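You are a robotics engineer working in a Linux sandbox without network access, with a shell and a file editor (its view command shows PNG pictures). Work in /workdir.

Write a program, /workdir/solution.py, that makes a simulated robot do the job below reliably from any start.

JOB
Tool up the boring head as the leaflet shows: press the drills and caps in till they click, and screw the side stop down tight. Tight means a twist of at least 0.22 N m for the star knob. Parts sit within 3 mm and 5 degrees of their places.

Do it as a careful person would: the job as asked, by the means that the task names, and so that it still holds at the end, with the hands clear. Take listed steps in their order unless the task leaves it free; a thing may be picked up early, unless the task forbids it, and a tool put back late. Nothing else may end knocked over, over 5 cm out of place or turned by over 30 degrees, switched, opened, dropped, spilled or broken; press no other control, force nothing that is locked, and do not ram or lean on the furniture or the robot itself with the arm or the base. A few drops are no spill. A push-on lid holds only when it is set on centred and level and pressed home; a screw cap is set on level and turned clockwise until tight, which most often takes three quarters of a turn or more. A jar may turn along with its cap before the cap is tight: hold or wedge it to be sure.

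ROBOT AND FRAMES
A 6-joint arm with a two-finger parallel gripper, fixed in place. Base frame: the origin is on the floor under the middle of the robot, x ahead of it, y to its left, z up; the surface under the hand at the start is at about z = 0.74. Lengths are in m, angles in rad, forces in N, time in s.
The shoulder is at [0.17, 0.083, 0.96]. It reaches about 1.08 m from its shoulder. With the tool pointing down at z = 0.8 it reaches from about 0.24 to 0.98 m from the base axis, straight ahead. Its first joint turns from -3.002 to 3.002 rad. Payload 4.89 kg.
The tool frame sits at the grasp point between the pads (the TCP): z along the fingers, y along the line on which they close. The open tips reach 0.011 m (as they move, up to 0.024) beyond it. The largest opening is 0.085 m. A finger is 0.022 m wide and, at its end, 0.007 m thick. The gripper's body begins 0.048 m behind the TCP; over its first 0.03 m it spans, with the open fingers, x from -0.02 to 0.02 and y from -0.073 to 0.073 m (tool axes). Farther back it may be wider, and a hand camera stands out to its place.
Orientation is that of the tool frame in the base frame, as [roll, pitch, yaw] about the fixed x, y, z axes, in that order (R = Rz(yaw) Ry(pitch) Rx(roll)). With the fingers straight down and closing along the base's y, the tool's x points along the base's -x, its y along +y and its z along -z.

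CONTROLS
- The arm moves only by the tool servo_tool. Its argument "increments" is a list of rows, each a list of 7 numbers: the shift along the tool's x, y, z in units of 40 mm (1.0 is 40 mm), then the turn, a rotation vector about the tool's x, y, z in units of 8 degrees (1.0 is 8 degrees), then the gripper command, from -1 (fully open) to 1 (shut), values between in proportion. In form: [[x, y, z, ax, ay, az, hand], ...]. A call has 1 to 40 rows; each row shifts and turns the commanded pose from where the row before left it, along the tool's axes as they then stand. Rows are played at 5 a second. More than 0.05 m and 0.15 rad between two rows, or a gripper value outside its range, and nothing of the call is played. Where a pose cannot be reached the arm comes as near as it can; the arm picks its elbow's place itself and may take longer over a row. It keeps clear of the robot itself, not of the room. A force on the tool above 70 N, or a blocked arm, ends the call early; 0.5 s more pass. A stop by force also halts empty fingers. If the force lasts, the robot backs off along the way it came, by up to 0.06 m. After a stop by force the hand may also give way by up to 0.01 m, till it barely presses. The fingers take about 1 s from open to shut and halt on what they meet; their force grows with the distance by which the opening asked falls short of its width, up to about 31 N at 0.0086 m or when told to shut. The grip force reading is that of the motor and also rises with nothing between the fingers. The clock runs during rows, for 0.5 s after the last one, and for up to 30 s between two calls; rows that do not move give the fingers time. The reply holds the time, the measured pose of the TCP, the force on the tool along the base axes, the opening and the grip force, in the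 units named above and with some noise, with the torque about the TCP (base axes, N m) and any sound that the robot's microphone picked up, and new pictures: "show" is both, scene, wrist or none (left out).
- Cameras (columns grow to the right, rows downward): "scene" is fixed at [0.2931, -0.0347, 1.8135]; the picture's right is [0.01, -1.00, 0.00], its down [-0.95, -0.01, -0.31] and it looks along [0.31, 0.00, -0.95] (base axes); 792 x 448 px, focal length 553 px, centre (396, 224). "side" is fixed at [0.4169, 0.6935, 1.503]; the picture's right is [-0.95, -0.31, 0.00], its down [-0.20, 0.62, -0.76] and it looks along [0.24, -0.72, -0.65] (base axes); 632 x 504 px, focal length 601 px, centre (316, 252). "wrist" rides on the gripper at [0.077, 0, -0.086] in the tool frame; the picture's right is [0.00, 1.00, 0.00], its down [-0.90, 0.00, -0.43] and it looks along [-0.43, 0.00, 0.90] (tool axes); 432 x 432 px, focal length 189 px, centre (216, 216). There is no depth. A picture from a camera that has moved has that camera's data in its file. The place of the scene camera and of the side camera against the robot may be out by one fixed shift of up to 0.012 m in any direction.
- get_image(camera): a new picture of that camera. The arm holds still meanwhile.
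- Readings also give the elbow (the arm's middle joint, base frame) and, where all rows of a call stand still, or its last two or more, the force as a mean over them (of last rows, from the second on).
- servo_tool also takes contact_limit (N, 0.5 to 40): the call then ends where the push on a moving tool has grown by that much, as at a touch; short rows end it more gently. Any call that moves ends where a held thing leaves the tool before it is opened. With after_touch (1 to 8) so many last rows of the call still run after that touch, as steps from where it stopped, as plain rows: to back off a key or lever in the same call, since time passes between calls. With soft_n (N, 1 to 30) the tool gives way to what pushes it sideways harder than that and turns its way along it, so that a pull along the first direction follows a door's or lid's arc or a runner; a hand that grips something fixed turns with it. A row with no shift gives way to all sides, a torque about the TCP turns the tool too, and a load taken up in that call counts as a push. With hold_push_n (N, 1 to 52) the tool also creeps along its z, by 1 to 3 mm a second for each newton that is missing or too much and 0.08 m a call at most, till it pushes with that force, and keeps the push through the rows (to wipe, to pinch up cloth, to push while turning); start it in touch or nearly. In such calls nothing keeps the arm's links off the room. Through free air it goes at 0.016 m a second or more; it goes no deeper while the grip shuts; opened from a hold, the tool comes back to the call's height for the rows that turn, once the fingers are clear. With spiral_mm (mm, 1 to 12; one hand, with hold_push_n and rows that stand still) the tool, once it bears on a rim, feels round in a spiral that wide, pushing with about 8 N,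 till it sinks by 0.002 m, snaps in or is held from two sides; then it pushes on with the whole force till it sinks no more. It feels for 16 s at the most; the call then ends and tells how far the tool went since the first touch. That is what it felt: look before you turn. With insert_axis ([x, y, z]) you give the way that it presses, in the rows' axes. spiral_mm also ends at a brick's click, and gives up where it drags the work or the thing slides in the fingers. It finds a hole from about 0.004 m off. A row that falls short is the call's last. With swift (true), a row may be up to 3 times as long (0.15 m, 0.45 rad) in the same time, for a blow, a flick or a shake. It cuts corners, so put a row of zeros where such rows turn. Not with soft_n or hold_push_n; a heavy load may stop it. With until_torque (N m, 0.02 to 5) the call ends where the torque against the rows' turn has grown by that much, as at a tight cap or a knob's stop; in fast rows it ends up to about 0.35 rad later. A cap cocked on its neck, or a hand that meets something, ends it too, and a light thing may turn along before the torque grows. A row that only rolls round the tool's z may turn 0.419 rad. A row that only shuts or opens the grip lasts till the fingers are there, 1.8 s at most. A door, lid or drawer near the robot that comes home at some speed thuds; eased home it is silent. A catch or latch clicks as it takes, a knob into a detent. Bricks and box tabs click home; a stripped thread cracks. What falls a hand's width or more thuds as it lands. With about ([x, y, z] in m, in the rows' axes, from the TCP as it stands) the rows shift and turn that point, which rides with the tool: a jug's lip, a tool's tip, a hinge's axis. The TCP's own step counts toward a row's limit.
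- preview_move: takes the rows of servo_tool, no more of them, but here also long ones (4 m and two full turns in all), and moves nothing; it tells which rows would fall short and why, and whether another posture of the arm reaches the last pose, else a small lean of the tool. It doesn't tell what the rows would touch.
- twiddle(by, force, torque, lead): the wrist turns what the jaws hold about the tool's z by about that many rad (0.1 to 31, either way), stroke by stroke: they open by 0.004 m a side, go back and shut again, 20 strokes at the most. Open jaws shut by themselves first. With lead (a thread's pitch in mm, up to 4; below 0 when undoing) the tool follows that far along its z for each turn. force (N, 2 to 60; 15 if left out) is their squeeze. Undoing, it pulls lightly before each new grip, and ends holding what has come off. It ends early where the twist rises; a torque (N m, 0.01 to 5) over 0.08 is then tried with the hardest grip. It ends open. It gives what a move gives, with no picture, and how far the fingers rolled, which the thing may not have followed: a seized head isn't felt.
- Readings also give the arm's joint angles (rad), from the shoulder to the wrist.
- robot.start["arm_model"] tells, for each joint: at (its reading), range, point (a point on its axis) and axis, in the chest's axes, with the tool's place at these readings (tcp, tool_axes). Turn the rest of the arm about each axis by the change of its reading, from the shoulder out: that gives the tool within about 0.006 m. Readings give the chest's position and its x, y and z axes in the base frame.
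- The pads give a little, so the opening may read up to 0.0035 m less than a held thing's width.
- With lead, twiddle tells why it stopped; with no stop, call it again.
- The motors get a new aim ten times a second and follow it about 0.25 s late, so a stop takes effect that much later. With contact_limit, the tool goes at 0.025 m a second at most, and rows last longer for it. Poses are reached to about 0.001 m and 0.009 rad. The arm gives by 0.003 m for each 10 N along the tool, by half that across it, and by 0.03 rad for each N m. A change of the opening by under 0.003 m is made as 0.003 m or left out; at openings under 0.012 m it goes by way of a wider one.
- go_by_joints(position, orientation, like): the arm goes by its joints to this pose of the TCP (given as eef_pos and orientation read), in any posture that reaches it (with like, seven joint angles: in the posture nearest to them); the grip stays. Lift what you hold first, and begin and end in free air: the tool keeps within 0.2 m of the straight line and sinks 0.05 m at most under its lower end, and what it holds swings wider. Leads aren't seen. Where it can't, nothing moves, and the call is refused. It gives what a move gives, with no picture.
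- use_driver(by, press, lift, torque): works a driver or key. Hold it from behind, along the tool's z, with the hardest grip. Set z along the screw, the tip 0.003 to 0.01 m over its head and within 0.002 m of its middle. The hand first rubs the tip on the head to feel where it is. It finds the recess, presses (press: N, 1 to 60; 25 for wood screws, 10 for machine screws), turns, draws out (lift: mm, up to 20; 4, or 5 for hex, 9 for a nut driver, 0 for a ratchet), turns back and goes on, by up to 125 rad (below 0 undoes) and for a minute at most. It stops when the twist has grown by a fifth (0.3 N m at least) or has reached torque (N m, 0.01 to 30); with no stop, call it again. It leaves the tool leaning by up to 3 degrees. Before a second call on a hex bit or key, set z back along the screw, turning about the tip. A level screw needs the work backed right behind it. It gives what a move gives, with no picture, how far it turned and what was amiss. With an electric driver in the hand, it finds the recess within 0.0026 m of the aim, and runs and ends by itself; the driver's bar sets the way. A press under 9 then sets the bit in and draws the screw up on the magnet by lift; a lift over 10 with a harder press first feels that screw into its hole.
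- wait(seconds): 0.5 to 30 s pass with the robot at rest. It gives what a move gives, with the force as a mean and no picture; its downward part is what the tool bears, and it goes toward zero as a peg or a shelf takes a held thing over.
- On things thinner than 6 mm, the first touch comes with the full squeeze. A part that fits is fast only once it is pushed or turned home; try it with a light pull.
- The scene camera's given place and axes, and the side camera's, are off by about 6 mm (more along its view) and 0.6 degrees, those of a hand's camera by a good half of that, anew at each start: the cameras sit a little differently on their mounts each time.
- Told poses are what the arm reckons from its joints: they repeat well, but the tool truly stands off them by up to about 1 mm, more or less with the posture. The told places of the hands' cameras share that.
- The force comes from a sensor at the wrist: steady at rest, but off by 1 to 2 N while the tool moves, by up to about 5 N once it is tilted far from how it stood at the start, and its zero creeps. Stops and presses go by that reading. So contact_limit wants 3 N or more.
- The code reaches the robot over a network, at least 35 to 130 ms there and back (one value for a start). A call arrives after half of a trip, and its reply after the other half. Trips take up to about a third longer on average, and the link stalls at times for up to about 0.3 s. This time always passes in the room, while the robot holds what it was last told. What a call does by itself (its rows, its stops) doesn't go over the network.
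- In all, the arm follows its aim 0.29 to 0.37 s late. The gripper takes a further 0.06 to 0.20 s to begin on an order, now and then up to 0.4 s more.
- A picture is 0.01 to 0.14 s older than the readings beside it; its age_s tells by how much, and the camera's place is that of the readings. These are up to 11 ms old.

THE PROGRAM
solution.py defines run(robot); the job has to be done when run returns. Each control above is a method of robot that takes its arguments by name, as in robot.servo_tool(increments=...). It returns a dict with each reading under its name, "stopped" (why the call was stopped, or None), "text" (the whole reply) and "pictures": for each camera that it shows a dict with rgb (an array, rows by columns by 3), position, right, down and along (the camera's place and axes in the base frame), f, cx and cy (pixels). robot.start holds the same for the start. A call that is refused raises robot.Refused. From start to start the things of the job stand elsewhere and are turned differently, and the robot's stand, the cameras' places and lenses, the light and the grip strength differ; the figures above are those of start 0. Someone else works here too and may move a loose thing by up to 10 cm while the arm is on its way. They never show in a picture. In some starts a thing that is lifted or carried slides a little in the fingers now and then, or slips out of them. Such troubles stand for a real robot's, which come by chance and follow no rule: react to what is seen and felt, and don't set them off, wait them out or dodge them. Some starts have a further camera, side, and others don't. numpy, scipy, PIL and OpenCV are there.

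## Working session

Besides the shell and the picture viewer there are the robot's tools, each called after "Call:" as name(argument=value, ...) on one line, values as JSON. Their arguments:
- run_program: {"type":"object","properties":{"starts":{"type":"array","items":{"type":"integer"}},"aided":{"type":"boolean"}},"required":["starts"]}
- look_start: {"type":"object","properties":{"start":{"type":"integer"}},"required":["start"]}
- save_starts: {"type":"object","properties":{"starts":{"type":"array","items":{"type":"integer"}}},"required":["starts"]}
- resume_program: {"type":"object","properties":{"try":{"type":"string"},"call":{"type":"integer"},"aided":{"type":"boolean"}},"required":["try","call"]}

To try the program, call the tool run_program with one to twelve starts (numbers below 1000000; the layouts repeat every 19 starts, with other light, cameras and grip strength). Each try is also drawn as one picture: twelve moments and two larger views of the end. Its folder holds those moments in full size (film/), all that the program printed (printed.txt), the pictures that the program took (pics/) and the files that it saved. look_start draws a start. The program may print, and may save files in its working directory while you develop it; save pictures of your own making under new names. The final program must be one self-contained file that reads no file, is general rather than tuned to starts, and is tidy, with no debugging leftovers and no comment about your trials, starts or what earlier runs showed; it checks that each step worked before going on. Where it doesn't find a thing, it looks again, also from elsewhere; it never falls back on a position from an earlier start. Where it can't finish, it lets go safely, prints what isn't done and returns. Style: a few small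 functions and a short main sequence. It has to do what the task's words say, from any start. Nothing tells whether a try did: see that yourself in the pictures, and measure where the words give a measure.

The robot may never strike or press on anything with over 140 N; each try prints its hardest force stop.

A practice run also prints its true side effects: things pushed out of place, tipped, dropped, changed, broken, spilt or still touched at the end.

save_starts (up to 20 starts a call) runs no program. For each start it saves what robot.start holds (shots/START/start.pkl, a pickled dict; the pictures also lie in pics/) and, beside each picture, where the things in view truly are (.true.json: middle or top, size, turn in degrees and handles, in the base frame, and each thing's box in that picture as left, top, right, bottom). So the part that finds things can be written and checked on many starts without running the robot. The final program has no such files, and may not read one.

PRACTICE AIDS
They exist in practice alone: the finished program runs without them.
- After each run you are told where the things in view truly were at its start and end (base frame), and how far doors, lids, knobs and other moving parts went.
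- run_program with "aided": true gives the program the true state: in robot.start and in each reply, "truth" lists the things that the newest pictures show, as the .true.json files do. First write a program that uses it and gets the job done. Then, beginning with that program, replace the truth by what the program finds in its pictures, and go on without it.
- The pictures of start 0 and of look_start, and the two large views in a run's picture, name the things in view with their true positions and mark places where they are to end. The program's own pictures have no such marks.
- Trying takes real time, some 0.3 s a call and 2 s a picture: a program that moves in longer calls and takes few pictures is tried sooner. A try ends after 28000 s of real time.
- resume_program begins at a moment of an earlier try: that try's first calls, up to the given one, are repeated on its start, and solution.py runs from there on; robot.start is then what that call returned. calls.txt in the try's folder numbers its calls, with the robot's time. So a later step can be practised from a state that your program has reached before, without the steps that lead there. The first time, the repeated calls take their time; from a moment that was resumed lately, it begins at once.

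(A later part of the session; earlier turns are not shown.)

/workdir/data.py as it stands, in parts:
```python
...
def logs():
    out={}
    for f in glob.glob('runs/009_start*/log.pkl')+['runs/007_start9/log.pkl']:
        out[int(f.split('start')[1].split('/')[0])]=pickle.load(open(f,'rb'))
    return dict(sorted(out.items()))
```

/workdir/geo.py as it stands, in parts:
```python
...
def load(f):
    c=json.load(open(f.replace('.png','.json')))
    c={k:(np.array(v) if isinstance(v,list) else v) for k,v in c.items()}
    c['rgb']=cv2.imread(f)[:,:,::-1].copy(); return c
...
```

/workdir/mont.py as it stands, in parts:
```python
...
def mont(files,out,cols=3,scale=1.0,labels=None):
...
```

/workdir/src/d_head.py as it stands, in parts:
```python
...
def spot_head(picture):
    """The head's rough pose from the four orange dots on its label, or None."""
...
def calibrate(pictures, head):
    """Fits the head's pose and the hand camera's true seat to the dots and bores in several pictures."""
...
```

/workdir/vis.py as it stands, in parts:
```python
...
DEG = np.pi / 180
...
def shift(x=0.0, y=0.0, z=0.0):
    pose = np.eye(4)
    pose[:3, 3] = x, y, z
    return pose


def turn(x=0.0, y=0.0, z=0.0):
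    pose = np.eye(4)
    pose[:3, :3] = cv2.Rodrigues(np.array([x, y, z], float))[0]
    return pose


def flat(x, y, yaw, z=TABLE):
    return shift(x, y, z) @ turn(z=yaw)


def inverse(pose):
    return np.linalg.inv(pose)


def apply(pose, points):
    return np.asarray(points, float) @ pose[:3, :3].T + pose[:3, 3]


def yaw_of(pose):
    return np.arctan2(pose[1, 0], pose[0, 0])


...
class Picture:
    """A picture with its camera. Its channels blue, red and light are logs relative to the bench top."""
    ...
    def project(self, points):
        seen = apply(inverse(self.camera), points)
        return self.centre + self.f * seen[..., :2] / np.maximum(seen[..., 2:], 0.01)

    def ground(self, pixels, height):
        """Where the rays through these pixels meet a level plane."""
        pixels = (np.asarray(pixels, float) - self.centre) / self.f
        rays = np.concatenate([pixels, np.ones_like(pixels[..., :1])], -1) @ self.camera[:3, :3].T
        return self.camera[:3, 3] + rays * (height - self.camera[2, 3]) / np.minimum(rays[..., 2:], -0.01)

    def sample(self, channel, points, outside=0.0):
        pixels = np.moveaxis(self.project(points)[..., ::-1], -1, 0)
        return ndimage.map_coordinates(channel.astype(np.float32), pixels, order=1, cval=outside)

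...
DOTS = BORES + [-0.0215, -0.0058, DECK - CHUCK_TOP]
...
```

```bash
cd /workdir && cat src/c_pic.py src/d_head.py && cat t_collect.py && cat data.py mont.py
```

```text
# ---------------------------------------------------------------- pictures

class Picture:
    """A picture with its camera. Its channels blue, red and light are logs relative to the bench top."""

    def __init__(self, shot, fix=np.eye(4), tool=None, gap=OPEN):
        self.told = shift(*shot["position"])
        self.told[:3, :3] = Rotation.from_matrix(np.array([shot["right"], shot["down"], shot["along"]]).T).as_matrix()
        self.camera, self.tool, self.gap = self.told @ fix, tool, gap
        self.f, self.centre = shot["f"], np.array([shot["cx"], shot["cy"]]) - 0.5
        rgb = cv2.GaussianBlur(np.asarray(shot["rgb"], np.float32), (0, 0), 0.7)
        r, g, b = np.moveaxis(np.log(rgb + 6), -1, 0)
        blue, red, light = b - (r + g) / 2, r - g, (r + g + b) / 3
        lit = light > np.percentile(light, 85) - 0.6
        counts, edges = np.histogram(blue[lit], 200, (-0.7, 0.3))
        counts = ndimage.gaussian_filter1d(counts.astype(float), 3)
        peaks = (counts >= ndimage.maximum_filter1d(counts, 7)) & (counts > 0.3 * counts.max())
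        bench = lit & (np.abs(blue - edges[np.argmax(peaks)]) < 0.03)
        self.blue, self.red, self.light = (c - np.median(c[bench]) for c in (blue, red, light))
        for _ in range(2):
            bench = ((np.abs(self.blue) < 0.035) & (np.abs(self.red) < 0.05) & (self.light > -1.0)).astype(np.float32)
            self.blue -= cv2.GaussianBlur(self.blue * bench, (0, 0), 14) / (cv2.GaussianBlur(bench, (0, 0), 14) + 0.02)
        self.shape = self.blue.shape

    def project(self, points):
        seen = apply(inverse(self.camera), points)
        return self.centre + self.f * seen[..., :2] / np.maximum(seen[..., 2:], 0.01)

    def ground(self, pixels, height):
        """Where the rays through these pixels meet a level plane."""
        pixels = (np.asarray(pixels, float) - self.centre) / self.f
        rays = np.concatenate([pixels, np.ones_like(pixels[..., :1])], -1) @ self.camera[:3, :3].T
        return self.camera[:3, 3] + rays * (height - self.camera[2, 3]) / np.minimum(rays[..., 2:], -0.01)

    def sample(self, channel, points, outside=0.0):
        pixels = np.moveaxis(self.project(points)[..., ::-1], -1, 0)
        return ndimage.map_coordinates(channel.astype(np.float32), pixels, order=1, cval=outside)

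    def blobs(self, mask, height, least, most):
        """The places, at that height, of the patches of a mask whose area in square mm lies between two bounds."""
        _, _, stats, centres = cv2.connectedComponentsWithStats(mask.astype(np.uint8))
        places = self.ground(centres[1:], height)
        areas = stats[1:, 4] * (1000 * apply(inverse(self.camera), places)[:, 2] / self.f) ** 2
        return places[(areas > least) & (areas < most)]

    def cover(self, pieces):
        """The mask of convex pieces, each given by its corner points."""
        mask = np.zeros(self.shape, np.uint8)
        for points in pieces:
            pixels = np.clip(self.project(points), -3000, 3000)
            cv2.fillConvexPoly(mask, cv2.convexHull(np.round(pixels * 16).astype(np.int32)), 1, shift=4)
        return mask > 0

    def fingers(self):
        """The mask of the hand in its own camera's picture."""
        if self.tool is None:
            return np.zeros(self.shape, bool)
        tip, inner = tip_reach(self.gap), self.gap / 2
        pad = grid((-0.012, 0.012, 2), (inner - 0.001, inner + 0.015, 2), (tip - 0.045, tip + 0.002, 2))
        links = np.vstack([grid((-0.02, 0.02, 2), (inner - 0.001, inner + 0.036, 2), (tip - 0.05, tip - 0.05, 1)),
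                           grid((-0.014, 0.014, 2), (inner - 0.001, inner + 0.03, 2), (tip - 0.04, tip - 0.04, 1)),
                           grid((-0.022, 0.022, 2), (0, 0.08, 2), (-0.085, -0.085, 1))])
        palm = grid((-0.022, 0.022, 2), (-0.045, 0.045, 2), (-0.085, -0.046, 2))
        pieces = [pad, links, pad * [1, -1, 1], links * [1, -1, 1], palm]
        return self.cover([apply(self.tool, points) for points in pieces])


# ---------------------------------------------------------------- the head
# Its frame lies on the bench under the middle of the row of chucks: x to the back, y towards chuck 1.

DECK, CHUCK_TOP = 0.058, 0.076
BORES = np.array([[0, 0.112 - 0.032 * i, CHUCK_TOP] for i in range(8)])
DOTS = BORES + [-0.0215, -0.0058, DECK - CHUCK_TOP]
STUD = np.array([0, -0.174, DECK])


def orange(picture):
    return (picture.red > 0.25) & (picture.blue < -0.25) & (picture.light > -0.9)


def spot_head(picture):
    """The head's rough pose from the four orange dots on its label, or None."""
    dots = picture.blobs(orange(picture), TABLE + DECK, 25, 300)
    paint = grid((0.022, 0.022, 1), (-0.19, 0.11, 12), (DECK, DECK, 1))
    best, best_score = None, 2.2
    for a, b in product(dots, dots):
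        if abs(np.linalg.norm(a - b) - 0.192) < 0.014:
            pose = flat(*(a + b)[:2] / 2, np.arctan2(*(a - b)[1::-1]) - np.pi / 2)
            pose = pose @ shift(*-DOTS[1::2, :2].mean(0))
            score = (picture.sample(orange(picture), apply(pose, DOTS[1::2])).mean()
                     + picture.sample(picture.light < -0.6, apply(pose, DOTS[::2])).mean()
                     + picture.sample(picture.blue > 0.25, apply(pose, paint)).mean())
            if score > best_score:
                best, best_score = pose, score
    return best


def centre_of_disc(picture, channel, point, radius, reach):
    """The pixel in the middle of a level disc near a point that is darker in the channel than its rim, or None."""
    half = round((radius + reach + 0.002) / 0.0002)
    offsets = grid((-half, half, 2 * half + 1), (-half, half, 2 * half + 1), (0, 0, 1)) * 0.0002
    if picture.sample(picture.fingers(), point + offsets[::37], outside=1).any():
        return None
    patch = picture.sample(channel, point + offsets).reshape(2 * half + 1, -1)
    edge = round((radius + 0.002) / 0.0002)
    beyond = (np.hypot(*np.mgrid[-edge:edge + 1, -edge:edge + 1]) * 0.0002 - radius) / 0.0007
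    kernel = beyond * np.exp(-beyond ** 2 / 2)
    match = cv2.matchTemplate(patch, kernel.astype(np.float32), cv2.TM_CCOEFF_NORMED)
    found = np.array(np.unravel_index(np.argmax(match), match.shape))
    if match.max() < 0.15 or found.min() == 0 or found.max() == len(match) - 1:
        return None
    return picture.project(point + np.r_[(found - len(match) // 2) * 0.0002, 0])


def calibrate(pictures, head):
    """Fits the head's pose and the hand camera's true seat to the dots and bores in several pictures."""
    def unpack(values):
        fix = shift(*values[4:7]) @ turn(*values[7:])
        for picture in pictures:
            picture.camera = picture.told @ fix
        return head @ flat(*values[:3], z=values[3]), fix

    def misfit(values):
        pose = unpack(values)[0]
        errors = [picture.project(apply(pose, point)) - pixel for picture, point, pixel in marks]
        return np.r_[np.ravel(errors) / 0.3, values[3] / 0.001, values[4:7] / 0.004, values[7:] / 0.007]

    discs = ([(point, 0.0062, "blue") for point in DOTS[1::2]] + [(point, 0.0062, "light") for point in DOTS[::2]]
             + [(point, 0.0053, "light") for point in BORES])
    values = np.zeros(10)
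    for chosen, reach in ((discs[:4], 0.014), (discs, 0.003), (discs, 0.002)):
        pose = unpack(values)[0]
        marks = [(picture, point, centre_of_disc(picture, getattr(picture, channel), apply(pose, point), radius, reach))
                 for picture in pictures for point, radius, channel in chosen]
        marks = [mark for mark in marks if mark[2] is not None]
        if len(marks) < 0.4 * len(chosen) * len(pictures):
            raise Trouble("the head's marks are not to be seen")
        fit = least_squares(misfit, values, loss="soft_l1", x_scale=0.001)
        values = fit.x
    if np.median(np.abs(fit.fun)) > 3:
        raise Trouble("the pictures of the head do not agree")
    global DBG; DBG = marks, fit
    return unpack(values)

import pickle
def view_pose(target, heading, lean, distance, row=-0.22):
    tool = hand(heading, lean)
    cam = tool @ CAMERA
    d = cam[:3, :3] @ [0, row, 1]; d /= np.linalg.norm(d)
    return shift(*(np.array(target) - distance * d - cam[:3, 3])) @ tool

def run(robot):
    arm = Arm(robot); log = []
    def pic(tag, cam='wrist'):
        r = robot.get_image(camera=cam); log.append((tag, r['pictures'][cam], arm.pose, r['truth'])); return r
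    b = arm.bearing(arm.pose[:3, 3])
    T = list(robot.start['truth'])
    d = [t for t in T if 'drill' in t['name']][0]
    fw = np.radians(d['yaw'] + 90)
    side = fw + (0.8 if b > fw + 0.3 else -0.8)
    arm.line(shift(0.06 + 0.55 * np.cos(side), 0.55 * np.sin(side), 1.08) @ hand(side))
    T += pic('park', 'scene')['truth']
    D = {t['name']: t for t in T}
    c = (np.array(D['thin orange drill']['centre']) + D['medium orange drill']['centre']) / 2
    H = flat(c[0], c[1], fw) @ shift(-0.025, 0.029, 0)
    log.append(('H', H, None, T))
    blocks = [[0, 0, 0, 3, 3, 0, TABLE], [*apply(H, [0, -0.03, 0])[:2], fw, 0.04, 0.19, 0, 0.832]]
    blocks += [[*t['centre'][:2], 0, 0, 0, 0.025, t['foot_top_z'][1]] for t in T if t['tilt'] in (0, 1, 90) and t['name'] not in ('leaflet', 'set-up card')]
    for k, (dx, top) in enumerate(((0.15, 0.79), (0.18, 0.86), (0.21, 0.93), (0.24, 1.02))):
        blocks.append([*apply(H, [dx + 0.2, 0, 0])[:2], fw, 0.2, 1, 0, top])
    def look(tag, target, options):
        for heading, lean, dist in options:
            P = view_pose(target, fw + heading * DEG, lean * DEG, dist)
            if arm.room(P, OPEN, blocks) > 0.015:
                path = arm.between(arm.aim, P)
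                if min(arm.room(p, OPEN, blocks) for p in path) < 0.01:
                    m = apply(H, [-0.25, 0, 0.25]); M = shift(*m) @ hand(fw, 0.3)
                    A = shift(z=0.04) @ arm.aim; B = shift(z=0.04) @ P
                    path = arm.between(arm.aim, A) + arm.between(A, M) + arm.between(M, B) + arm.between(B, P)
                s = arm.play(path); pic(tag)
                if s: print(tag, heading, lean, dist, s)
                return
        print(tag, 'NO VIEW')
    for y in (-0.35, 0, 0.35):
        look('survey', apply(H, [0.0, y, 0]), [(0, l, 0.38) for l in (0, 10, 20, 30)])
    for y, hd, ln in ((0, 0, 0), (0.04, 80, 5), (0, 0, 30), (-0.06, -80, 5), (-0.08, 0, 10)):
        look('head', apply(H, [0, y, 0.076]), [(h, ln + l, dd) for h in (hd, hd * 0.7) for dd in (0.15, 0.18) for l in (0, 10, 20)])
    for y in (0.261, -0.369):
        for hd, ln in ((25, 20), (-25, 20)):
            look('rack', apply(H, [0.025, y, 0.03]), [(hd, ln + l, dd) for dd in (0.19, 0.22) for l in (0, 10, 20)])
    seen = []
    for t in T:
        if t['name'] in ('blanking cap', 'side stop', 'star knob') and t['centre'] not in seen:
            seen.append(t['centre'])
            for hd in (40, -40):
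                look(t['name'], t['centre'], [(h, l, dd) for dd in (0.17, 0.2, 0.24, 0.28) for h in (hd, hd / 2) for l in (0, 10, 20, 30)])
    pickle.dump(log, open('log.pkl', 'wb'))
import pickle,glob,numpy as np
np.set_printoptions(precision=4,suppress=True,linewidth=170)
def logs():
    out={}
    for f in glob.glob('runs/009_start*/log.pkl')+['runs/007_start9/log.pkl']:
        out[int(f.split('start')[1].split('/')[0])]=pickle.load(open(f,'rb'))
    return dict(sorted(out.items()))
import cv2,sys,numpy as np
def mont(files,out,cols=3,scale=1.0,labels=None):
    ims=[cv2.imread(f) if isinstance(f,str) else f.copy() for f in files]
    ims=[cv2.resize(i,None,fx=scale,fy=scale,interpolation=cv2.INTER_CUBIC if scale>1 else cv2.INTER_AREA) for i in ims]
    h=max(i.shape[0] for i in ims); w=max(i.shape[1] for i in ims)
    rows=(len(ims)+cols-1)//cols
    M=np.zeros((rows*h,cols*w,3),np.uint8)
    for k,i in enumerate(ims):
        l=labels[k] if labels else (files[k].split('/')[-1] if isinstance(files[k],str) else str(k))
        cv2.putText(i,str(l),(3,14),0,0.45,(0,255,255),1)
        M[k//cols*h:k//cols*h+i.shape[0],k%cols*w:k%cols*w+i.shape[1]]=i
    cv2.imwrite(out,M)
if __name__=='__main__':
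    mont(sys.argv[4:],sys.argv[1],int(sys.argv[2]),float(sys.argv[3]))
```

```bash
cd /workdir && ls runs shots/0 shots/0/pics v | head -100; cat geo.py | head -60; cat shots/0/pics/*scene*.true.json | head -c 5000
```

```text
runs:
002_start1
003_start0
004_start0
005_start0
006_start0
007_start15
007_start9
008_start15
009_start0
009_start1
009_start11
009_start13
009_start15
009_start16
009_start17
009_start2
009_start3
009_start5
009_start6
009_start8

shots/0:
pics
start.pkl

shots/0/pics:
000_scene.json
000_scene.png
000_scene.true.json
000_side.json
000_side.png
000_side.true.json
000_wrist.json
000_wrist.png
000_wrist.true.json

v:
a.png
b.png
c.png
leaf.png
scenes0.png
scenes12.png
scenes18.png
scenes6.png
truth.txt
import numpy as np, json, cv2, pickle
np.set_printoptions(precision=4,suppress=True,linewidth=160)
def load(f):
    c=json.load(open(f.replace('.png','.json')))
    c={k:(np.array(v) if isinstance(v,list) else v) for k,v in c.items()}
    c['rgb']=cv2.imread(f)[:,:,::-1].copy(); return c
def axes(c): return np.array([c['right'],c['down'],c['along']])
def proj(c,P):
    q=(np.asarray(P,float)-c['position'])@axes(c).T
    return np.stack([c['cx']+c['f']*q[...,0]/q[...,2]-0.5,c['cy']+c['f']*q[...,1]/q[...,2]-0.5],-1)
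def ray(c,uv):
    uv=np.asarray(uv,float)
    d=np.stack([(uv[...,0]+.5-c['cx'])/c['f'],(uv[...,1]+.5-c['cy'])/c['f'],np.ones(uv.shape[:-1])],-1)@axes(c)
    return d
def onz(c,uv,z):
    d=ray(c,uv); return c['position']+d*((z-c['position'][2])/d[...,2])[...,None]
def tri(obs):
    A=np.zeros((3,3));b=np.zeros(3)
    for c,uv in obs:
        d=ray(c,uv);d/=np.linalg.norm(d);M=np.eye(3)-np.outer(d,d);A+=M;b+=M@c['position']
    P=np.linalg.solve(A,b); return P,[np.round(proj(c,P)-uv,1) for c,uv in obs]
def ortho(c,x0,x1,y0,y1,z,res):
    xs=np.arange(x1,x0,-res); ys=np.arange(y1,y0,-res)
    P=np.stack([*np.meshgrid(xs,ys,indexing='ij'),np.full((len(xs),len(ys)),z)],-1)
    uv=proj(c,P).astype(np.float32)
    return cv2.remap(c['rgb'],uv[...,0],uv[...,1],cv2.INTER_CUBIC)
{"time_s": 0.0, "things": [{"name": "side stop", "centre": [0.539, -0.009, 0.754], "size": [0.046, 0.044, 0.028], "yaw": -24.0, "tilt": 0, "foot_top_z": [0.74, 0.768], "box": [363, 259, 393, 291]}, {"name": "thick black drill", "centre": [0.75, 0.244, 0.786], "size": [0.019, 0.019, 0.078], "yaw": -90.0, "tilt": 0, "foot_top_z": [0.747, 0.825], "box": [246, 156, 261, 176]}, {"name": "medium orange drill", "centre": [0.75, -0.302, 0.786], "size": [0.019, 0.019, 0.078], "yaw": -90.0, "tilt": 0, "foot_top_z": [0.747, 0.825], "box": [517, 161, 531, 179]}, {"name": "blanking cap", "centre": [0.764, 0.153, 0.75], "size": [0.02, 0.02, 0.032], "yaw": 39.0, "tilt": 90, "foot_top_z": [0.738, 0.762], "box": [295, 161, 311, 174]}, {"name": "thin orange drill", "centre": [0.75, 0.202, 0.786], "size": [0.019, 0.019, 0.078], "yaw": -90.0, "tilt": 0, "foot_top_z": [0.747, 0.825], "box": [270, 159, 282, 176]}, {"name": "thin black drill", "centre": [0.75, -0.386, 0.786], "size": [0.019, 0.019, 0.078], "yaw": -90.0, "tilt":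 0, "foot_top_z": [0.747, 0.825], "box": [558, 162, 573, 179]}, {"name": "blanking cap", "centre": [0.611, -0.071, 0.75], "size": [0.02, 0.02, 0.032], "yaw": 56.0, "tilt": 90, "foot_top_z": [0.74, 0.76], "box": [402, 234, 419, 248]}, {"name": "medium black drill", "centre": [0.75, 0.328, 0.786], "size": [0.019, 0.019, 0.078], "yaw": -90.0, "tilt": 0, "foot_top_z": [0.747, 0.825], "box": [204, 157, 220, 176]}, {"name": "thick orange drill", "centre": [0.75, -0.344, 0.786], "size": [0.019, 0.019, 0.078], "yaw": -90.0, "tilt": 0, "foot_top_z": [0.747, 0.825], "box": [537, 159, 554, 179]}, {"name": "star knob", "centre": [0.574, -0.139, 0.756], "size": [0.038, 0.036, 0.032], "yaw": 132.0, "tilt": 0, "foot_top_z": [0.74, 0.772], "box": [436, 247, 456, 267]}]}
```

View /workdir/start0/pics/000_scene.png

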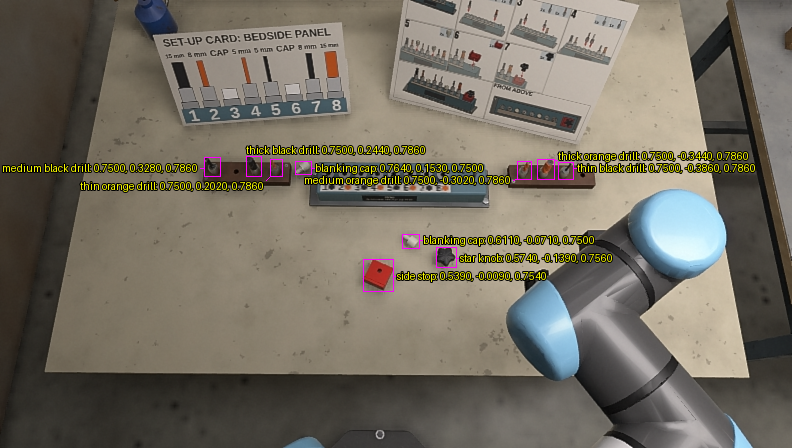

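```bash
cd /workdir && cat > build.sh <<'EOF'
#!/bin/bash
# build.sh [extra files]: concatenates the parts
cd /workdir
cat src/[a-z]_*.py > vis.py
cat src/[a-z]_*.py "$@" > solution.py
python -c "import ast;ast.parse(open('solution.py').read())"
EOF
chmod +x build.sh; cp solution.py t_solution_collect_backup.py
cat > t_col.py <<'EOF'
from vis import *
import data, mont
L=data.logs()
# colour statistics of orange dots vs red stop, brown rack
for s,log in L.items():
    H=[l[1] for l in log if l[0]=='H'][0]
    out=[]
    for tag,shot,tool,T in log:
        if tag in('park','survey','head'):
            p=Picture(shot,tool=tool if tag!='park' else None)
            P=apply(H,DOTS[1::2])
            if tag=='park':
                continue
            b=p.sample(p.blue,P,np.nan); r=p.sample(p.red,P,np.nan); l=p.sample(p.light,P,np.nan)
            if np.isfinite(b).all(): out.append((np.median(b),np.median(r),np.median(l)))
    print(s,np.round(np.array(out).T,2).tolist())
EOF
cat src/[a-z]_*.py > vis.py; python t_col.py
```

```text
0 [[-0.7599999904632568, -0.8100000023841858, -0.949999988079071, -1.0499999523162842], [0.6000000238418579, 0.6499999761581421, 0.6800000071525574, 0.699999988079071], [-0.4699999988079071, -0.6399999856948853, -0.6100000143051147, -0.6499999761581421]]
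1 [[-0.7099999785423279, -0.7900000214576721, -0.9100000262260437, -0.9399999976158142], [0.5600000023841858, 0.6399999856948853, 0.6499999761581421, 0.6600000262260437], [-0.5299999713897705, -0.75, -0.6100000143051147, -0.6499999761581421]]
2 [[-0.3199999928474426, -0.6399999856948853, -0.6000000238418579, -0.7300000190734863], [0.3400000035762787, 0.5400000214576721, 0.5099999904632568, 0.5600000023841858], [-0.28999999165534973, -0.6499999761581421, -0.46000000834465027, -0.4699999988079071]]
3 [[-0.3400000035762787, -0.3799999952316284, -0.3199999928474426, -0.5099999904632568], [0.3499999940395355, 0.3799999952316284, 0.33000001311302185, 0.4399999976158142], [-0.4000000059604645, -0.5299999713897705, -0.27000001072883606, -0.3700000047683716]]
5 [[-0.5099999904632568, -0.47999998927116394, -0.1899999976158142, -0.05999999865889549], [0.44999998807907104, 0.46000000834465027, 0.2199999988079071, 0.11999999731779099], [-0.38999998569488525, -0.4300000071525574, -0.07999999821186066, -0.09000000357627869]]
6 [[-0.7099999785423279, -0.8399999737739563, -0.9700000286102295, -1.1200000047683716], [0.5699999928474426, 0.6499999761581421, 0.6700000166893005, 0.7099999785423279], [-0.5199999809265137, -0.7300000190734863, -0.550000011920929, -0.6100000143051147]]
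8 [[-0.3499999940395355, -0.3700000047683716, 0.009999999776482582, -0.27000001072883606], [0.3499999940395355, 0.3799999952316284, 0.05000000074505806, 0.27000001072883606], [-0.3799999952316284, -0.41999998688697815, 0.18000000715255737, -0.1599999964237213]]
9 [[-0.33000001311302185, -0.7400000095367432, -0.8299999833106995, -1.0399999618530273, -1.0700000524520874], [0.28999999165534973, 0.5600000023841858, 0.6399999856948853, 0.6899999976158142, 0.699999988079071], [-0.20999999344348907, -0.5299999713897705, -0.4000000059604645, -0.7099999785423279, -0.6200000047683716]]
11 [[-0.6200000047683716, -0.7400000095367432, -0.75, -1.059999942779541], [0.5099999904632568, 0.5899999737739563, 0.5699999928474426, 0.6899999976158142], [-0.47999998927116394, -0.7400000095367432, -0.550000011920929, -0.6399999856948853]]
13 [[-0.3700000047683716, -0.7799999713897705, -0.8600000143051147, -1.0299999713897705], [0.3799999952316284, 0.6100000143051147, 0.6100000143051147, 0.7099999785423279], [-0.41999998688697815, -0.8199999928474426, -0.5199999809265137, -0.6499999761581421]]
15 [[-0.20999999344348907, -0.6100000143051147, -0.550000011920929, -0.10000000149011612], [0.25, 0.5299999713897705, 0.4699999988079071, 0.12999999523162842], [-0.07999999821186066, -0.3499999940395355, -0.27000001072883606, -0.029999999329447746]]
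16 [[-0.2199999988079071, -0.3700000047683716, -0.28999999165534973, -0.7599999904632568], [0.27000001072883606, 0.3700000047683716, 0.3199999928474426, 0.6000000238418579], [-0.30000001192092896, -0.6299999952316284, -0.3700000047683716, -0.5]]
17 [[-0.7200000286102295, -0.7799999713897705, -0.8999999761581421, -1.0099999904632568], [0.5699999928474426, 0.6499999761581421, 0.6800000071525574, 0.699999988079071], [-0.5400000214576721, -0.7400000095367432, -0.5799999833106995, -0.6499999761581421]]
```

```bash
cd /workdir && python - <<'EOF'
import re
s=open('src/d_head.py').read()
s=s.replace("return (picture.red > 0.25) & (picture.blue < -0.25) & (picture.light > -0.9)","return (picture.red > 0.22) & (picture.blue + picture.red / 2 < -0.13)")
open('src/d_head.py','w').write(s)
EOF
cat src/[a-z]_*.py > vis.py
cat > t_head.py <<'EOF'
import vis
from vis import *
import data, mont, time, pickle
L=data.logs(); res={}; CAL={}
for s,log in L.items():
    H=[l[1] for l in log if l[0]=='H'][0]
    park=[Picture(l[1]) for l in log if l[0]=='park'][0]
    h0=spot_head(park)
    sv=[Picture(l[1],tool=l[2]) for l in log if l[0]=='survey']
    h1=[spot_head(p) for p in sv]
    pics=[Picture(l[1],tool=l[2]) for l in log if l[0]=='head']
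    h2=[spot_head(p) for p in pics]
    def err(h): 
        if h is None: return None
        e=inverse(H)@h; return np.round([e[0,3]*1e3,e[1,3]*1e3,e[2,3]*1e3,yaw_of(e)/DEG],1).tolist()
    t=time.time()
    try:
        h,fix=calibrate(pics,[x for x in h2 if x is not None][0])
    except Exception as e:
        print(s,'FAIL',repr(e)); continue
    CAL[s]=(h,fix)
    marks,fit=vis.DBG
    print(s,'scene',err(h0),'survey',[x is not None for x in h1],[x is not None for x in h2],'cal',err(h),'n',len(marks),'med',np.median(np.abs(fit.fun[:-7])*0.3).round(2),'fix',(fit.x[4:7]*1e3).round(1),(fit.x[7:]/DEG).round(2),round(time.time()-t,1))
    for p,pt,px in marks:
        e=apply(inverse(h),p.ground(px,h[2,3]+pt[2]))-pt
        res.setdefault(tuple(np.round(pt,4)),[]).append(e[:2]*1e3)
for k,v in sorted(res.items()): print(k,len(v),np.median(v,0).round(2),(1.48*np.median(np.abs(v-np.median(v,0)),0)).round(2))
pickle.dump(CAL,open('cal.pkl','wb'))
EOF
python t_head.py
```

```text
0 scene [-4.7, 9.7, 0.0, -0.3] survey [False, True, False] [True, False, True, False, True] cal [-0.6, -0.7, 0.2, -0.1] n 64 med 0.05 fix [-0.1 -0.7  1. ] [ 0.23 -0.25  0.28] 1.2
1 scene [-1.8, -10.7, 0.0, -0.3] survey [False, True, False] [True, False, True, False, True] cal [0.1, 0.0, 0.7, -0.3] n 64 med 0.06 fix [-2.2  3.   2.6] [0.22 0.12 0.49] 1.1
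2 scene [20.2, 4.2, 0.0, 0.2] survey [False, True, False] [True, False, True, False, True] cal [-0.7, -0.9, 0.7, -0.1] n 64 med 0.22 fix [-4.5  1.8  0.1] [-0.02  0.03  0.12] 1.2
3 scene [-18.5, -11.0, 0.0, -0.1] survey [False, True, False] [True, False, True, False, True] cal [0.9, -2.5, 0.4, -0.1] n 65 med 0.22 fix [ 1.8 -1.2 -1.3] [-0.15 -0.04  0.44] 1.3
5 scene [-5.6, -10.2, 0.0, -0.0] survey [False, True, False] [True, False, True, False, True] cal [0.1, -0.7, 0.5, -0.2] n 67 med 0.12 fix [ 3.  -0.2 -7.7] [ 0.18 -0.11  0.22] 1.3
6 scene [6.0, 2.4, 0.0, 0.2] survey [False, True, False] [True, False, True, False, True] cal [-0.4, -1.0, 1.0, 0.0] n 65 med 0.1 fix [-1.9 -2.2 -1.9] [-0.02  0.13  0.54] 1.2
8 scene [-0.6, 3.6, 0.0, 0.4] survey [False, True, False] [True, False, True, False, True] cal [-0.5, -1.6, 1.3, -0.1] n 67 med 0.18 fix [-0.9 -1.6 -8.4] [0.22 0.03 0.18] 1.3
9 scene [3.4, -6.2, 0.0, -0.0] survey [True, True, False] [True, False, True, False, True] cal [-0.2, -0.9, 1.6, 0.0] n 64 med 0.07 fix [1.6 2.5 1.5] [ 0.1  -0.26 -0.23] 1.2
11 scene [-6.5, 6.5, 0.0, 0.2] survey [False, True, False] [True, False, True, False, True] cal [-0.6, -1.1, 1.2, -0.1] n 65 med 0.08 fix [ 2.1 -0.8  0.6] [0.21 0.04 0.22] 1.0
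13 scene [9.4, -3.5, 0.0, 0.1] survey [False, True, False] [True, False, True, False, True] cal [0.9, -0.9, 1.1, 0.1] n 65 med 0.23 fix [-3.8  4.1 -3.5] [-0.04  0.18  0.19] 1.1
15 scene [10.5, 0.2, 0.0, -0.2] survey [False, True, False] [True, False, False, False, True] cal [-0.3, 0.2, 1.4, -0.0] n 64 med 0.19 fix [-3.3 -3.7  5.7] [ 0.31 -0.14  0.03] 1.0
16 scene [6.1, -10.5, 0.0, -0.3] survey [False, True, False] [True, False, True, False, True] cal [-0.4, -0.4, 0.6, 0.1] n 64 med 0.22 fix [1.3 1.8 4.4] [-0.11  0.4  -0.06] 0.9
17 scene [2.2, 3.7, 0.0, -0.1] survey [False, True, False] [True, False, True, False, True] cal [0.6, -1.5, 0.6, 0.0] n 64 med 0.05 fix [-1.4 -0.2  1.3] [ 0.27 -0.   -0.29] 0.9
(np.float64(-0.0215), np.float64(-0.1178), np.float64(0.058)) 52 [ 0.   -0.01] [0.04 0.13]
(np.float64(-0.0215), np.float64(-0.0858), np.float64(0.058)) 52 [-0.  0.] [0.04 0.24]
(np.float64(-0.0215), np.float64(-0.0538), np.float64(0.058)) 52 [ 0.01 -0.04] [0.03 0.1 ]
(np.float64(-0.0215), np.float64(-0.0218), np.float64(0.058)) 65 [ 0.01 -0.02] [0.04 0.16]
(np.float64(-0.0215), np.float64(0.0102), np.float64(0.058)) 65 [ 0.01 -0.02] [0.03 0.06]
(np.float64(-0.0215), np.float64(0.0422), np.float64(0.058)) 52 [ 0.01 -0.02] [0.03 0.23]
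(np.float64(-0.0215), np.float64(0.0742), np.float64(0.058)) 45 [ 0.19 -0.04] [0.24 0.21]
(np.float64(-0.0215), np.float64(0.1062), np.float64(0.058)) 39 [0.03 0.02] [0.11 0.1 ]
(np.float64(0.0), np.float64(-0.112), np.float64(0.076)) 52 [-0.16  0.12] [0.2  0.19]
(np.float64(0.0), np.float64(-0.08), np.float64(0.076)) 52 [-0.18  0.01] [0.08 0.24]
(np.float64(0.0), np.float64(-0.048), np.float64(0.076)) 54 [ 0.01 -0.01] [0.29 0.26]
(np.float64(0.0), np.float64(-0.016), np.float64(0.076)) 65 [0.04 0.16] [0.25 0.2 ]
(np.float64(0.0), np.float64(0.016), np.float64(0.076)) 65 [-0.    0.17] [0.26 0.22]
(np.float64(0.0), np.float64(0.048), np.float64(0.076)) 52 [-0.05  0.02] [0.17 0.25]
(np.float64(0.0), np.float64(0.08), np.float64(0.076)) 41 [-0.17 -0.03] [0.07 0.13]
(np.float64(0.0), np.float64(0.112), np.float64(0.076)) 39 [-0.19 -0.11] [0.05 0.14]
```

```bash
cd /workdir && cat > t_head2.py <<'EOF'
import vis
from vis import *
import data, pickle
L=data.logs(); CAL=pickle.load(open('cal.pkl','rb'))
for s in (0,2,3,13,16):
    log=L[s]
    pics=[Picture(l[1],tool=l[2]) for l in log if l[0]=='head']
    h,fix=calibrate(pics,CAL[s][0]); marks,fit=vis.DBG
    print('start',s,'f',pics[0].f,pics[0].centre,[l[1].get('age_s') for l in log if l[0]=='head'])
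    for p in pics:
        E=np.array([np.r_[px,p.project(apply(h,pt))-px] for q,pt,px in marks if q is p])
        print('  n',len(E),'mean',E[:,2:].mean(0).round(2),'sd',E[:,2:].std(0).round(2))
    # radial term / focal fit
    def mis(v):
        F=fix@shift(*v[4:7])@turn(*v[7:10]); pose=h@flat(*v[:3],z=v[3]); out=[]
        for p,pt,px in marks:
            q=apply(inverse(p.told@F),apply(pose,pt)); u=q[:2]/q[2]
            out+=list(p.centre+p.f*(1+v[10])*u*(1+v[11]*u@u)-px)
        return np.r_[np.array(out)/0.3,v[3]/0.001,v[4:7]/0.004,v[7:10]/0.007]
    f=least_squares(mis,np.zeros(12),loss='soft_l1',x_scale=0.001)
    print('  with lens',f.x[10:],np.median(np.abs(f.fun[:-7]))*0.3,np.median(np.abs(fit.fun[:-7]))*0.3,f.x[:4]*1e3)
EOF
python t_head2.py
```

```text
start 0 f 189.3 [215.5 215.5] [0.051, 0.029, 0.049, 0.036, 0.034]
  n 16 mean [-0.12  0.02] sd [0.11 0.12]
  n 10 mean [-0.01 -0.02] sd [0.12 0.22]
  n 16 mean [0.28 0.01] sd [0.3  0.24]
  n 10 mean [-0.01 -0.  ] sd [0.26 0.16]
  n 12 mean [-0.09 -0.03] sd [0.13 0.12]
  with lens [0.002  0.0009] 0.0782024346058563 0.07292645571169487 [ 0.01    0.0049 -0.0204  0.0079]
start 2 f 189.3 [215.5 215.5] [0.025, 0.034, 0.042, 0.041, 0.016]
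  n 16 mean [0.09 0.04] sd [0.27 0.21]
  n 10 mean [ 0.05 -0.01] sd [0.12 0.21]
  n 16 mean [ 0.11 -0.07] sd [0.39 0.33]
  n 10 mean [-0.1  -0.12] sd [0.33 0.35]
  n 12 mean [-0.2   0.01] sd [0.13 0.24]
  with lens [0.0015 0.0006] 0.2054860158298766 0.2086626524376101 [ 0.0069  0.0037 -0.001   0.0059]
start 3 f 189.3 [215.5 215.5] [0.061, 0.093, 0.089, 0.075, 0.074]
  n 16 mean [0.12 0.09] sd [0.26 0.44]
  n 10 mean [ 0.04 -0.16] sd [0.26 0.49]
  n 16 mean [-0.01 -0.04] sd [0.31 0.29]
  n 10 mean [-0.11 -0.12] sd [0.4  0.32]
  n 13 mean [-0.16  0.  ] sd [0.15 0.26]
  with lens [ 0.0002 -0.0002] 0.21451595382296773 0.21663818891649103 [ 0.0011  0.001  -0.0853 -0.0196]
start 13 f 189.3 [215.5 215.5] [0.125, 0.104, 0.126, 0.115, 0.127]
  n 16 mean [0.24 0.12] sd [0.28 0.3 ]
  n 10 mean [ 0.13 -0.12] sd [0.13 0.28]
  n 16 mean [0.02 0.03] sd [0.21 0.28]
  n 10 mean [-0.02 -0.15] sd [0.28 0.22]
  n 13 mean [-0.42 -0.03] sd [0.18 0.21]
  with lens [0.0105 0.004 ] 0.17988902298593246 0.20577427957078953 [0.0364 0.0322 0.2785 0.0446]
start 16 f 189.3 [215.5 215.5] [0.044, 0.031, 0.042, 0.03, 0.04]
  n 16 mean [-0.06 -0.07] sd [0.2  0.32]
  n 10 mean [0.05 0.11] sd [0.11 0.27]
  n 16 mean [-0.26 -0.04] sd [0.23 0.33]
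  n 10 mean [ 0.2  -0.16] sd [0.42 0.37]
  n 12 mean [0.26 0.01] sd [0.17 0.24]
  with lens [-0.0038  0.0003] 0.20992100246799342 0.21152680908690513 [-0.0134 -0.0089 -0.0442  0.0182]
```

```bash
cd /workdir
cat > t_v.py <<'EOF'
from vis import *
import data, mont, pickle
L=data.logs(); CAL=pickle.load(open('cal.pkl','rb'))
ims=[];lab=[]
for s in (0,3,9,13):
    for l in [l for l in L[s] if l[0]=='rack'][::2]:
        im=l[1]['rgb'][70:270,80:360,::-1].copy(); ims.append(im); lab.append(s)
mont.mont(ims,'v/a.png',2,2.0,lab)
EOF
python t_v.py
```

```text
(no output)
```

View /workdir/v/a.png

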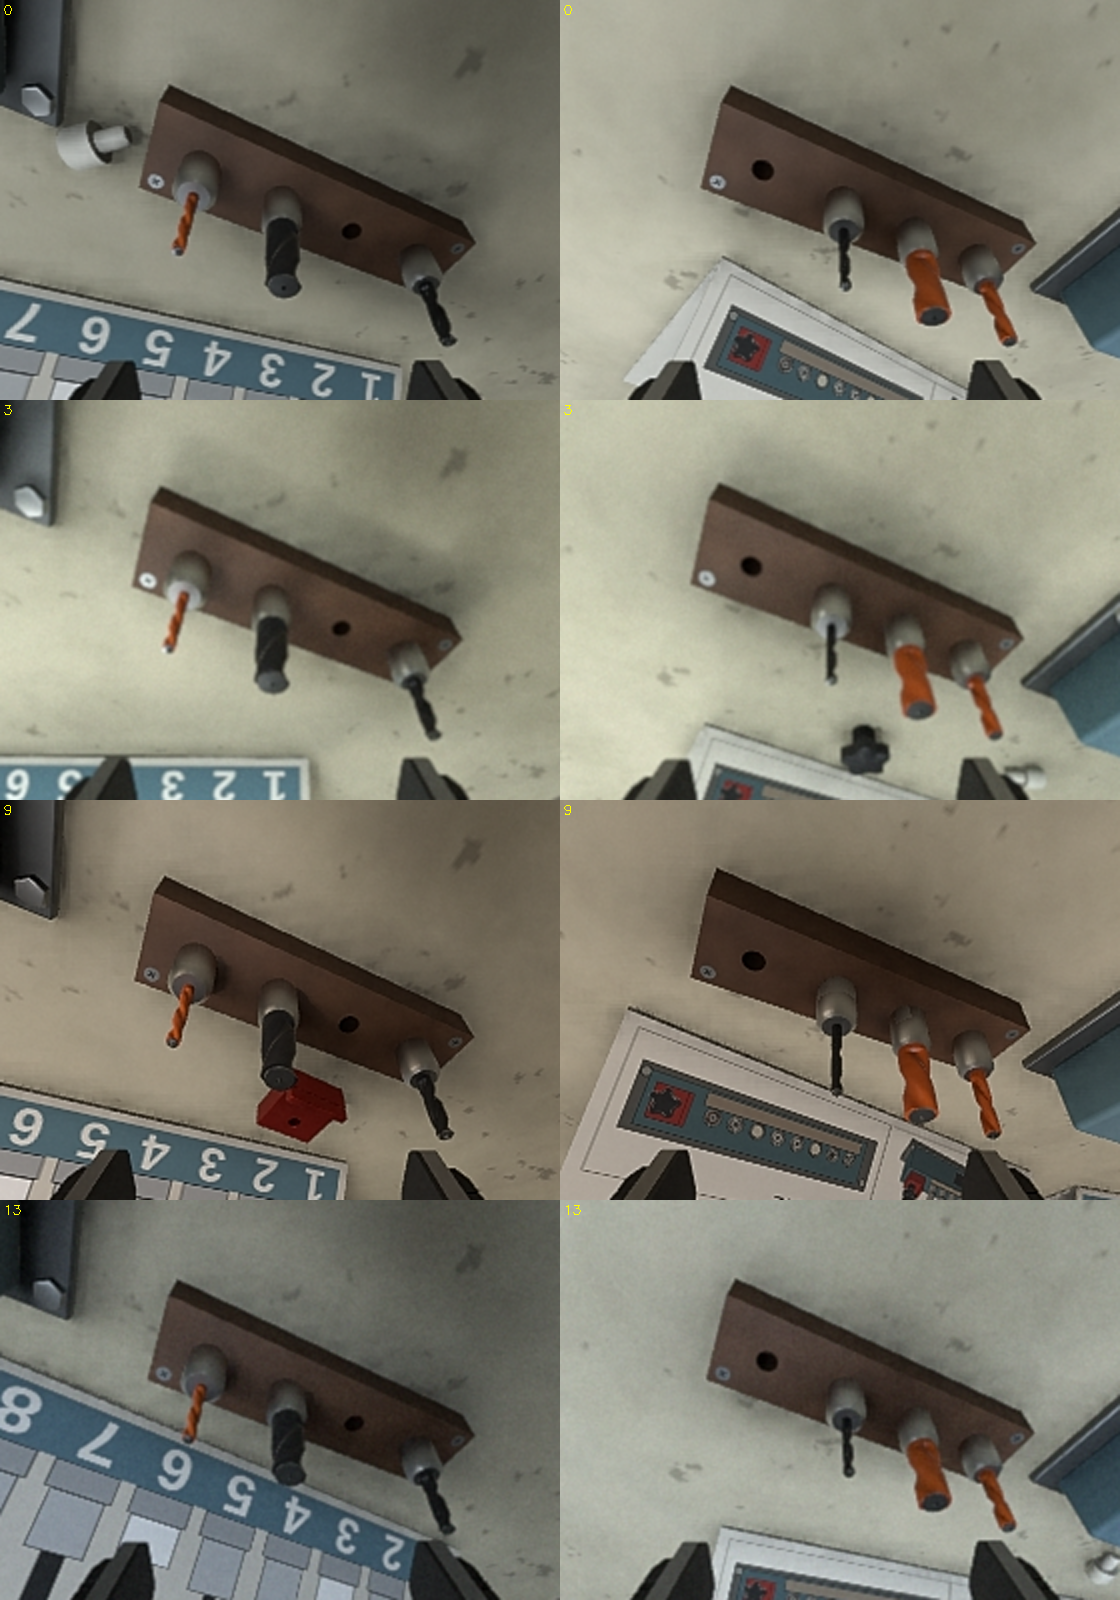

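```bash
cd /workdir && cat > t_v.py <<'EOF'
from vis import *
import data, mont, pickle
L=data.logs(); CAL=pickle.load(open('cal.pkl','rb'))
ims=[];lab=[]
names=set()
for s,log in L.items():
    T=[l[3] for l in log if l[0]=='H'][0]
    for l in log:
        if l[0]!='H': names|={t['name'] for t in l[3]}
    seen=set()
    for l in log:
        for t in l[3]:
            if t['name'] in('leaflet','set-up card') and t['name'] not in seen: seen.add(t['name']); print(s,{k:v for k,v in t.items() if k!='box'})
    l=[l for l in log if l[0]=='park'][0]
    ims.append(l[1]['rgb'][:,:,::-1].copy()); lab.append(s)
print(names)
mont.mont(ims[:12],'v/a.png',3,0.8,lab)
EOF
python t_v.py
```

```text
0 {'name': 'leaflet', 'centre': [0.974, -0.254, 0.873], 'size': [0.42, 0.193, 0.265], 'yaw': -105.0, 'tilt': 0, 'foot_top_z': [0.74, 1.005]}
0 {'name': 'set-up card', 'centre': [0.95, 0.242, 0.829], 'size': [0.36, 0.143, 0.179], 'yaw': -85.0, 'tilt': 0, 'foot_top_z': [0.74, 0.919]}
1 {'name': 'leaflet', 'centre': [1.173, -0.179, 0.873], 'size': [0.42, 0.193, 0.265], 'yaw': -82.0, 'tilt': 0, 'foot_top_z': [0.74, 1.005]}
1 {'name': 'set-up card', 'centre': [1.133, 0.246, 0.829], 'size': [0.36, 0.143, 0.179], 'yaw': -83.0, 'tilt': 0, 'foot_top_z': [0.74, 0.919]}
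2 {'name': 'leaflet', 'centre': [1.156, -0.189, 0.873], 'size': [0.42, 0.193, 0.265], 'yaw': -91.0, 'tilt': 0, 'foot_top_z': [0.74, 1.005]}
2 {'name': 'set-up card', 'centre': [1.163, 0.262, 0.829], 'size': [0.36, 0.143, 0.179], 'yaw': -80.0, 'tilt': 0, 'foot_top_z': [0.74, 0.919]}
3 {'name': 'leaflet', 'centre': [1.169, -0.075, 0.873], 'size': [0.42, 0.193, 0.265], 'yaw': -96.0, 'tilt': 0, 'foot_top_z': [0.74, 1.005]}
3 {'name': 'set-up card', 'centre': [1.177, 0.357, 0.829], 'size': [0.36, 0.143, 0.179], 'yaw': -66.0, 'tilt': 0, 'foot_top_z': [0.74, 0.919]}
5 {'name': 'leaflet', 'centre': [1.028, -0.226, 0.873], 'size': [0.42, 0.193, 0.265], 'yaw': -86.0, 'tilt': 0, 'foot_top_z': [0.74, 1.005]}
5 {'name': 'set-up card', 'centre': [0.988, 0.273, 0.829], 'size': [0.36, 0.143, 0.179], 'yaw': -79.0, 'tilt': 0, 'foot_top_z': [0.74, 0.919]}
6 {'name': 'leaflet', 'centre': [1.009, -0.174, 0.873], 'size': [0.42, 0.193, 0.265], 'yaw': -97.0, 'tilt': 0, 'foot_top_z': [0.74, 1.005]}
6 {'name': 'set-up card', 'centre': [0.996, 0.315, 0.829], 'size': [0.36, 0.143, 0.179], 'yaw': -74.0, 'tilt': 0, 'foot_top_z': [0.74, 0.919]}
8 {'name': 'leaflet', 'centre': [1.01, -0.119, 0.873], 'size': [0.42, 0.193, 0.265], 'yaw': -87.0, 'tilt': 0, 'foot_top_z': [0.74, 1.005]}
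8 {'name': 'set-up card', 'centre': [1.074, 0.321, 0.829], 'size': [0.36, 0.143, 0.179], 'yaw': -84.0, 'tilt': 0, 'foot_top_z': [0.74, 0.919]}
9 {'name': 'leaflet', 'centre': [1.158, -0.295, 0.873], 'size': [0.42, 0.193, 0.265], 'yaw': -100.0, 'tilt': 0, 'foot_top_z': [0.74, 1.005]}
9 {'name': 'set-up card', 'centre': [1.167, 0.199, 0.829], 'size': [0.36, 0.143, 0.179], 'yaw': -86.0, 'tilt': 0, 'foot_top_z': [0.74, 0.919]}
11 {'name': 'leaflet', 'centre': [1.048, -0.154, 0.873], 'size': [0.42, 0.193, 0.265], 'yaw': -94.0, 'tilt': 0, 'foot_top_z': [0.74, 1.005]}
11 {'name': 'set-up card', 'centre': [1.021, 0.291, 0.829], 'size': [0.36, 0.143, 0.179], 'yaw': -90.0, 'tilt': 0, 'foot_top_z': [0.74, 0.919]}
13 {'name': 'leaflet', 'centre': [1.034, -0.05, 0.873], 'size': [0.42, 0.193, 0.265], 'yaw': -85.0, 'tilt': 0, 'foot_top_z': [0.74, 1.005]}
13 {'name': 'set-up card', 'centre': [0.937, 0.415, 0.829], 'size': [0.36, 0.143, 0.179], 'yaw': -95.0, 'tilt': 0, 'foot_top_z': [0.74, 0.919]}
15 {'name': 'leaflet', 'centre': [0.887, 0.389, 0.873], 'size': [0.42, 0.193, 0.265], 'yaw': -48.0, 'tilt': 0, 'foot_top_z': [0.74, 1.005]}
15 {'name': 'set-up card', 'centre': [0.666, 0.788, 0.829], 'size': [0.36, 0.143, 0.179], 'yaw': -32.0, 'tilt': 0, 'foot_top_z': [0.74, 0.919]}
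16 {'name': 'leaflet', 'centre': [1.154, -0.146, 0.873], 'size': [0.42, 0.193, 0.265], 'yaw': -103.0, 'tilt': 0, 'foot_top_z': [0.74, 1.005]}
16 {'name': 'set-up card', 'centre': [1.037, 0.331, 0.829], 'size': [0.36, 0.143, 0.179], 'yaw': -90.0, 'tilt': 0, 'foot_top_z': [0.74, 0.919]}
17 {'name': 'leaflet', 'centre': [1.16, -0.147, 0.873], 'size': [0.42, 0.193, 0.265], 'yaw': -94.0, 'tilt': 0, 'foot_top_z': [0.74, 1.005]}
17 {'name': 'set-up card', 'centre': [1.111, 0.339, 0.829], 'size': [0.36, 0.143, 0.179], 'yaw': -102.0, 'tilt': 0, 'foot_top_z': [0.74, 0.919]}
{'set-up card', 'thin black drill', 'blanking cap', 'thin orange drill', 'thick black drill', 'medium black drill', 'thick orange drill', 'leaflet', 'oil can', 'medium orange drill', 'side stop', 'star knob'}
```

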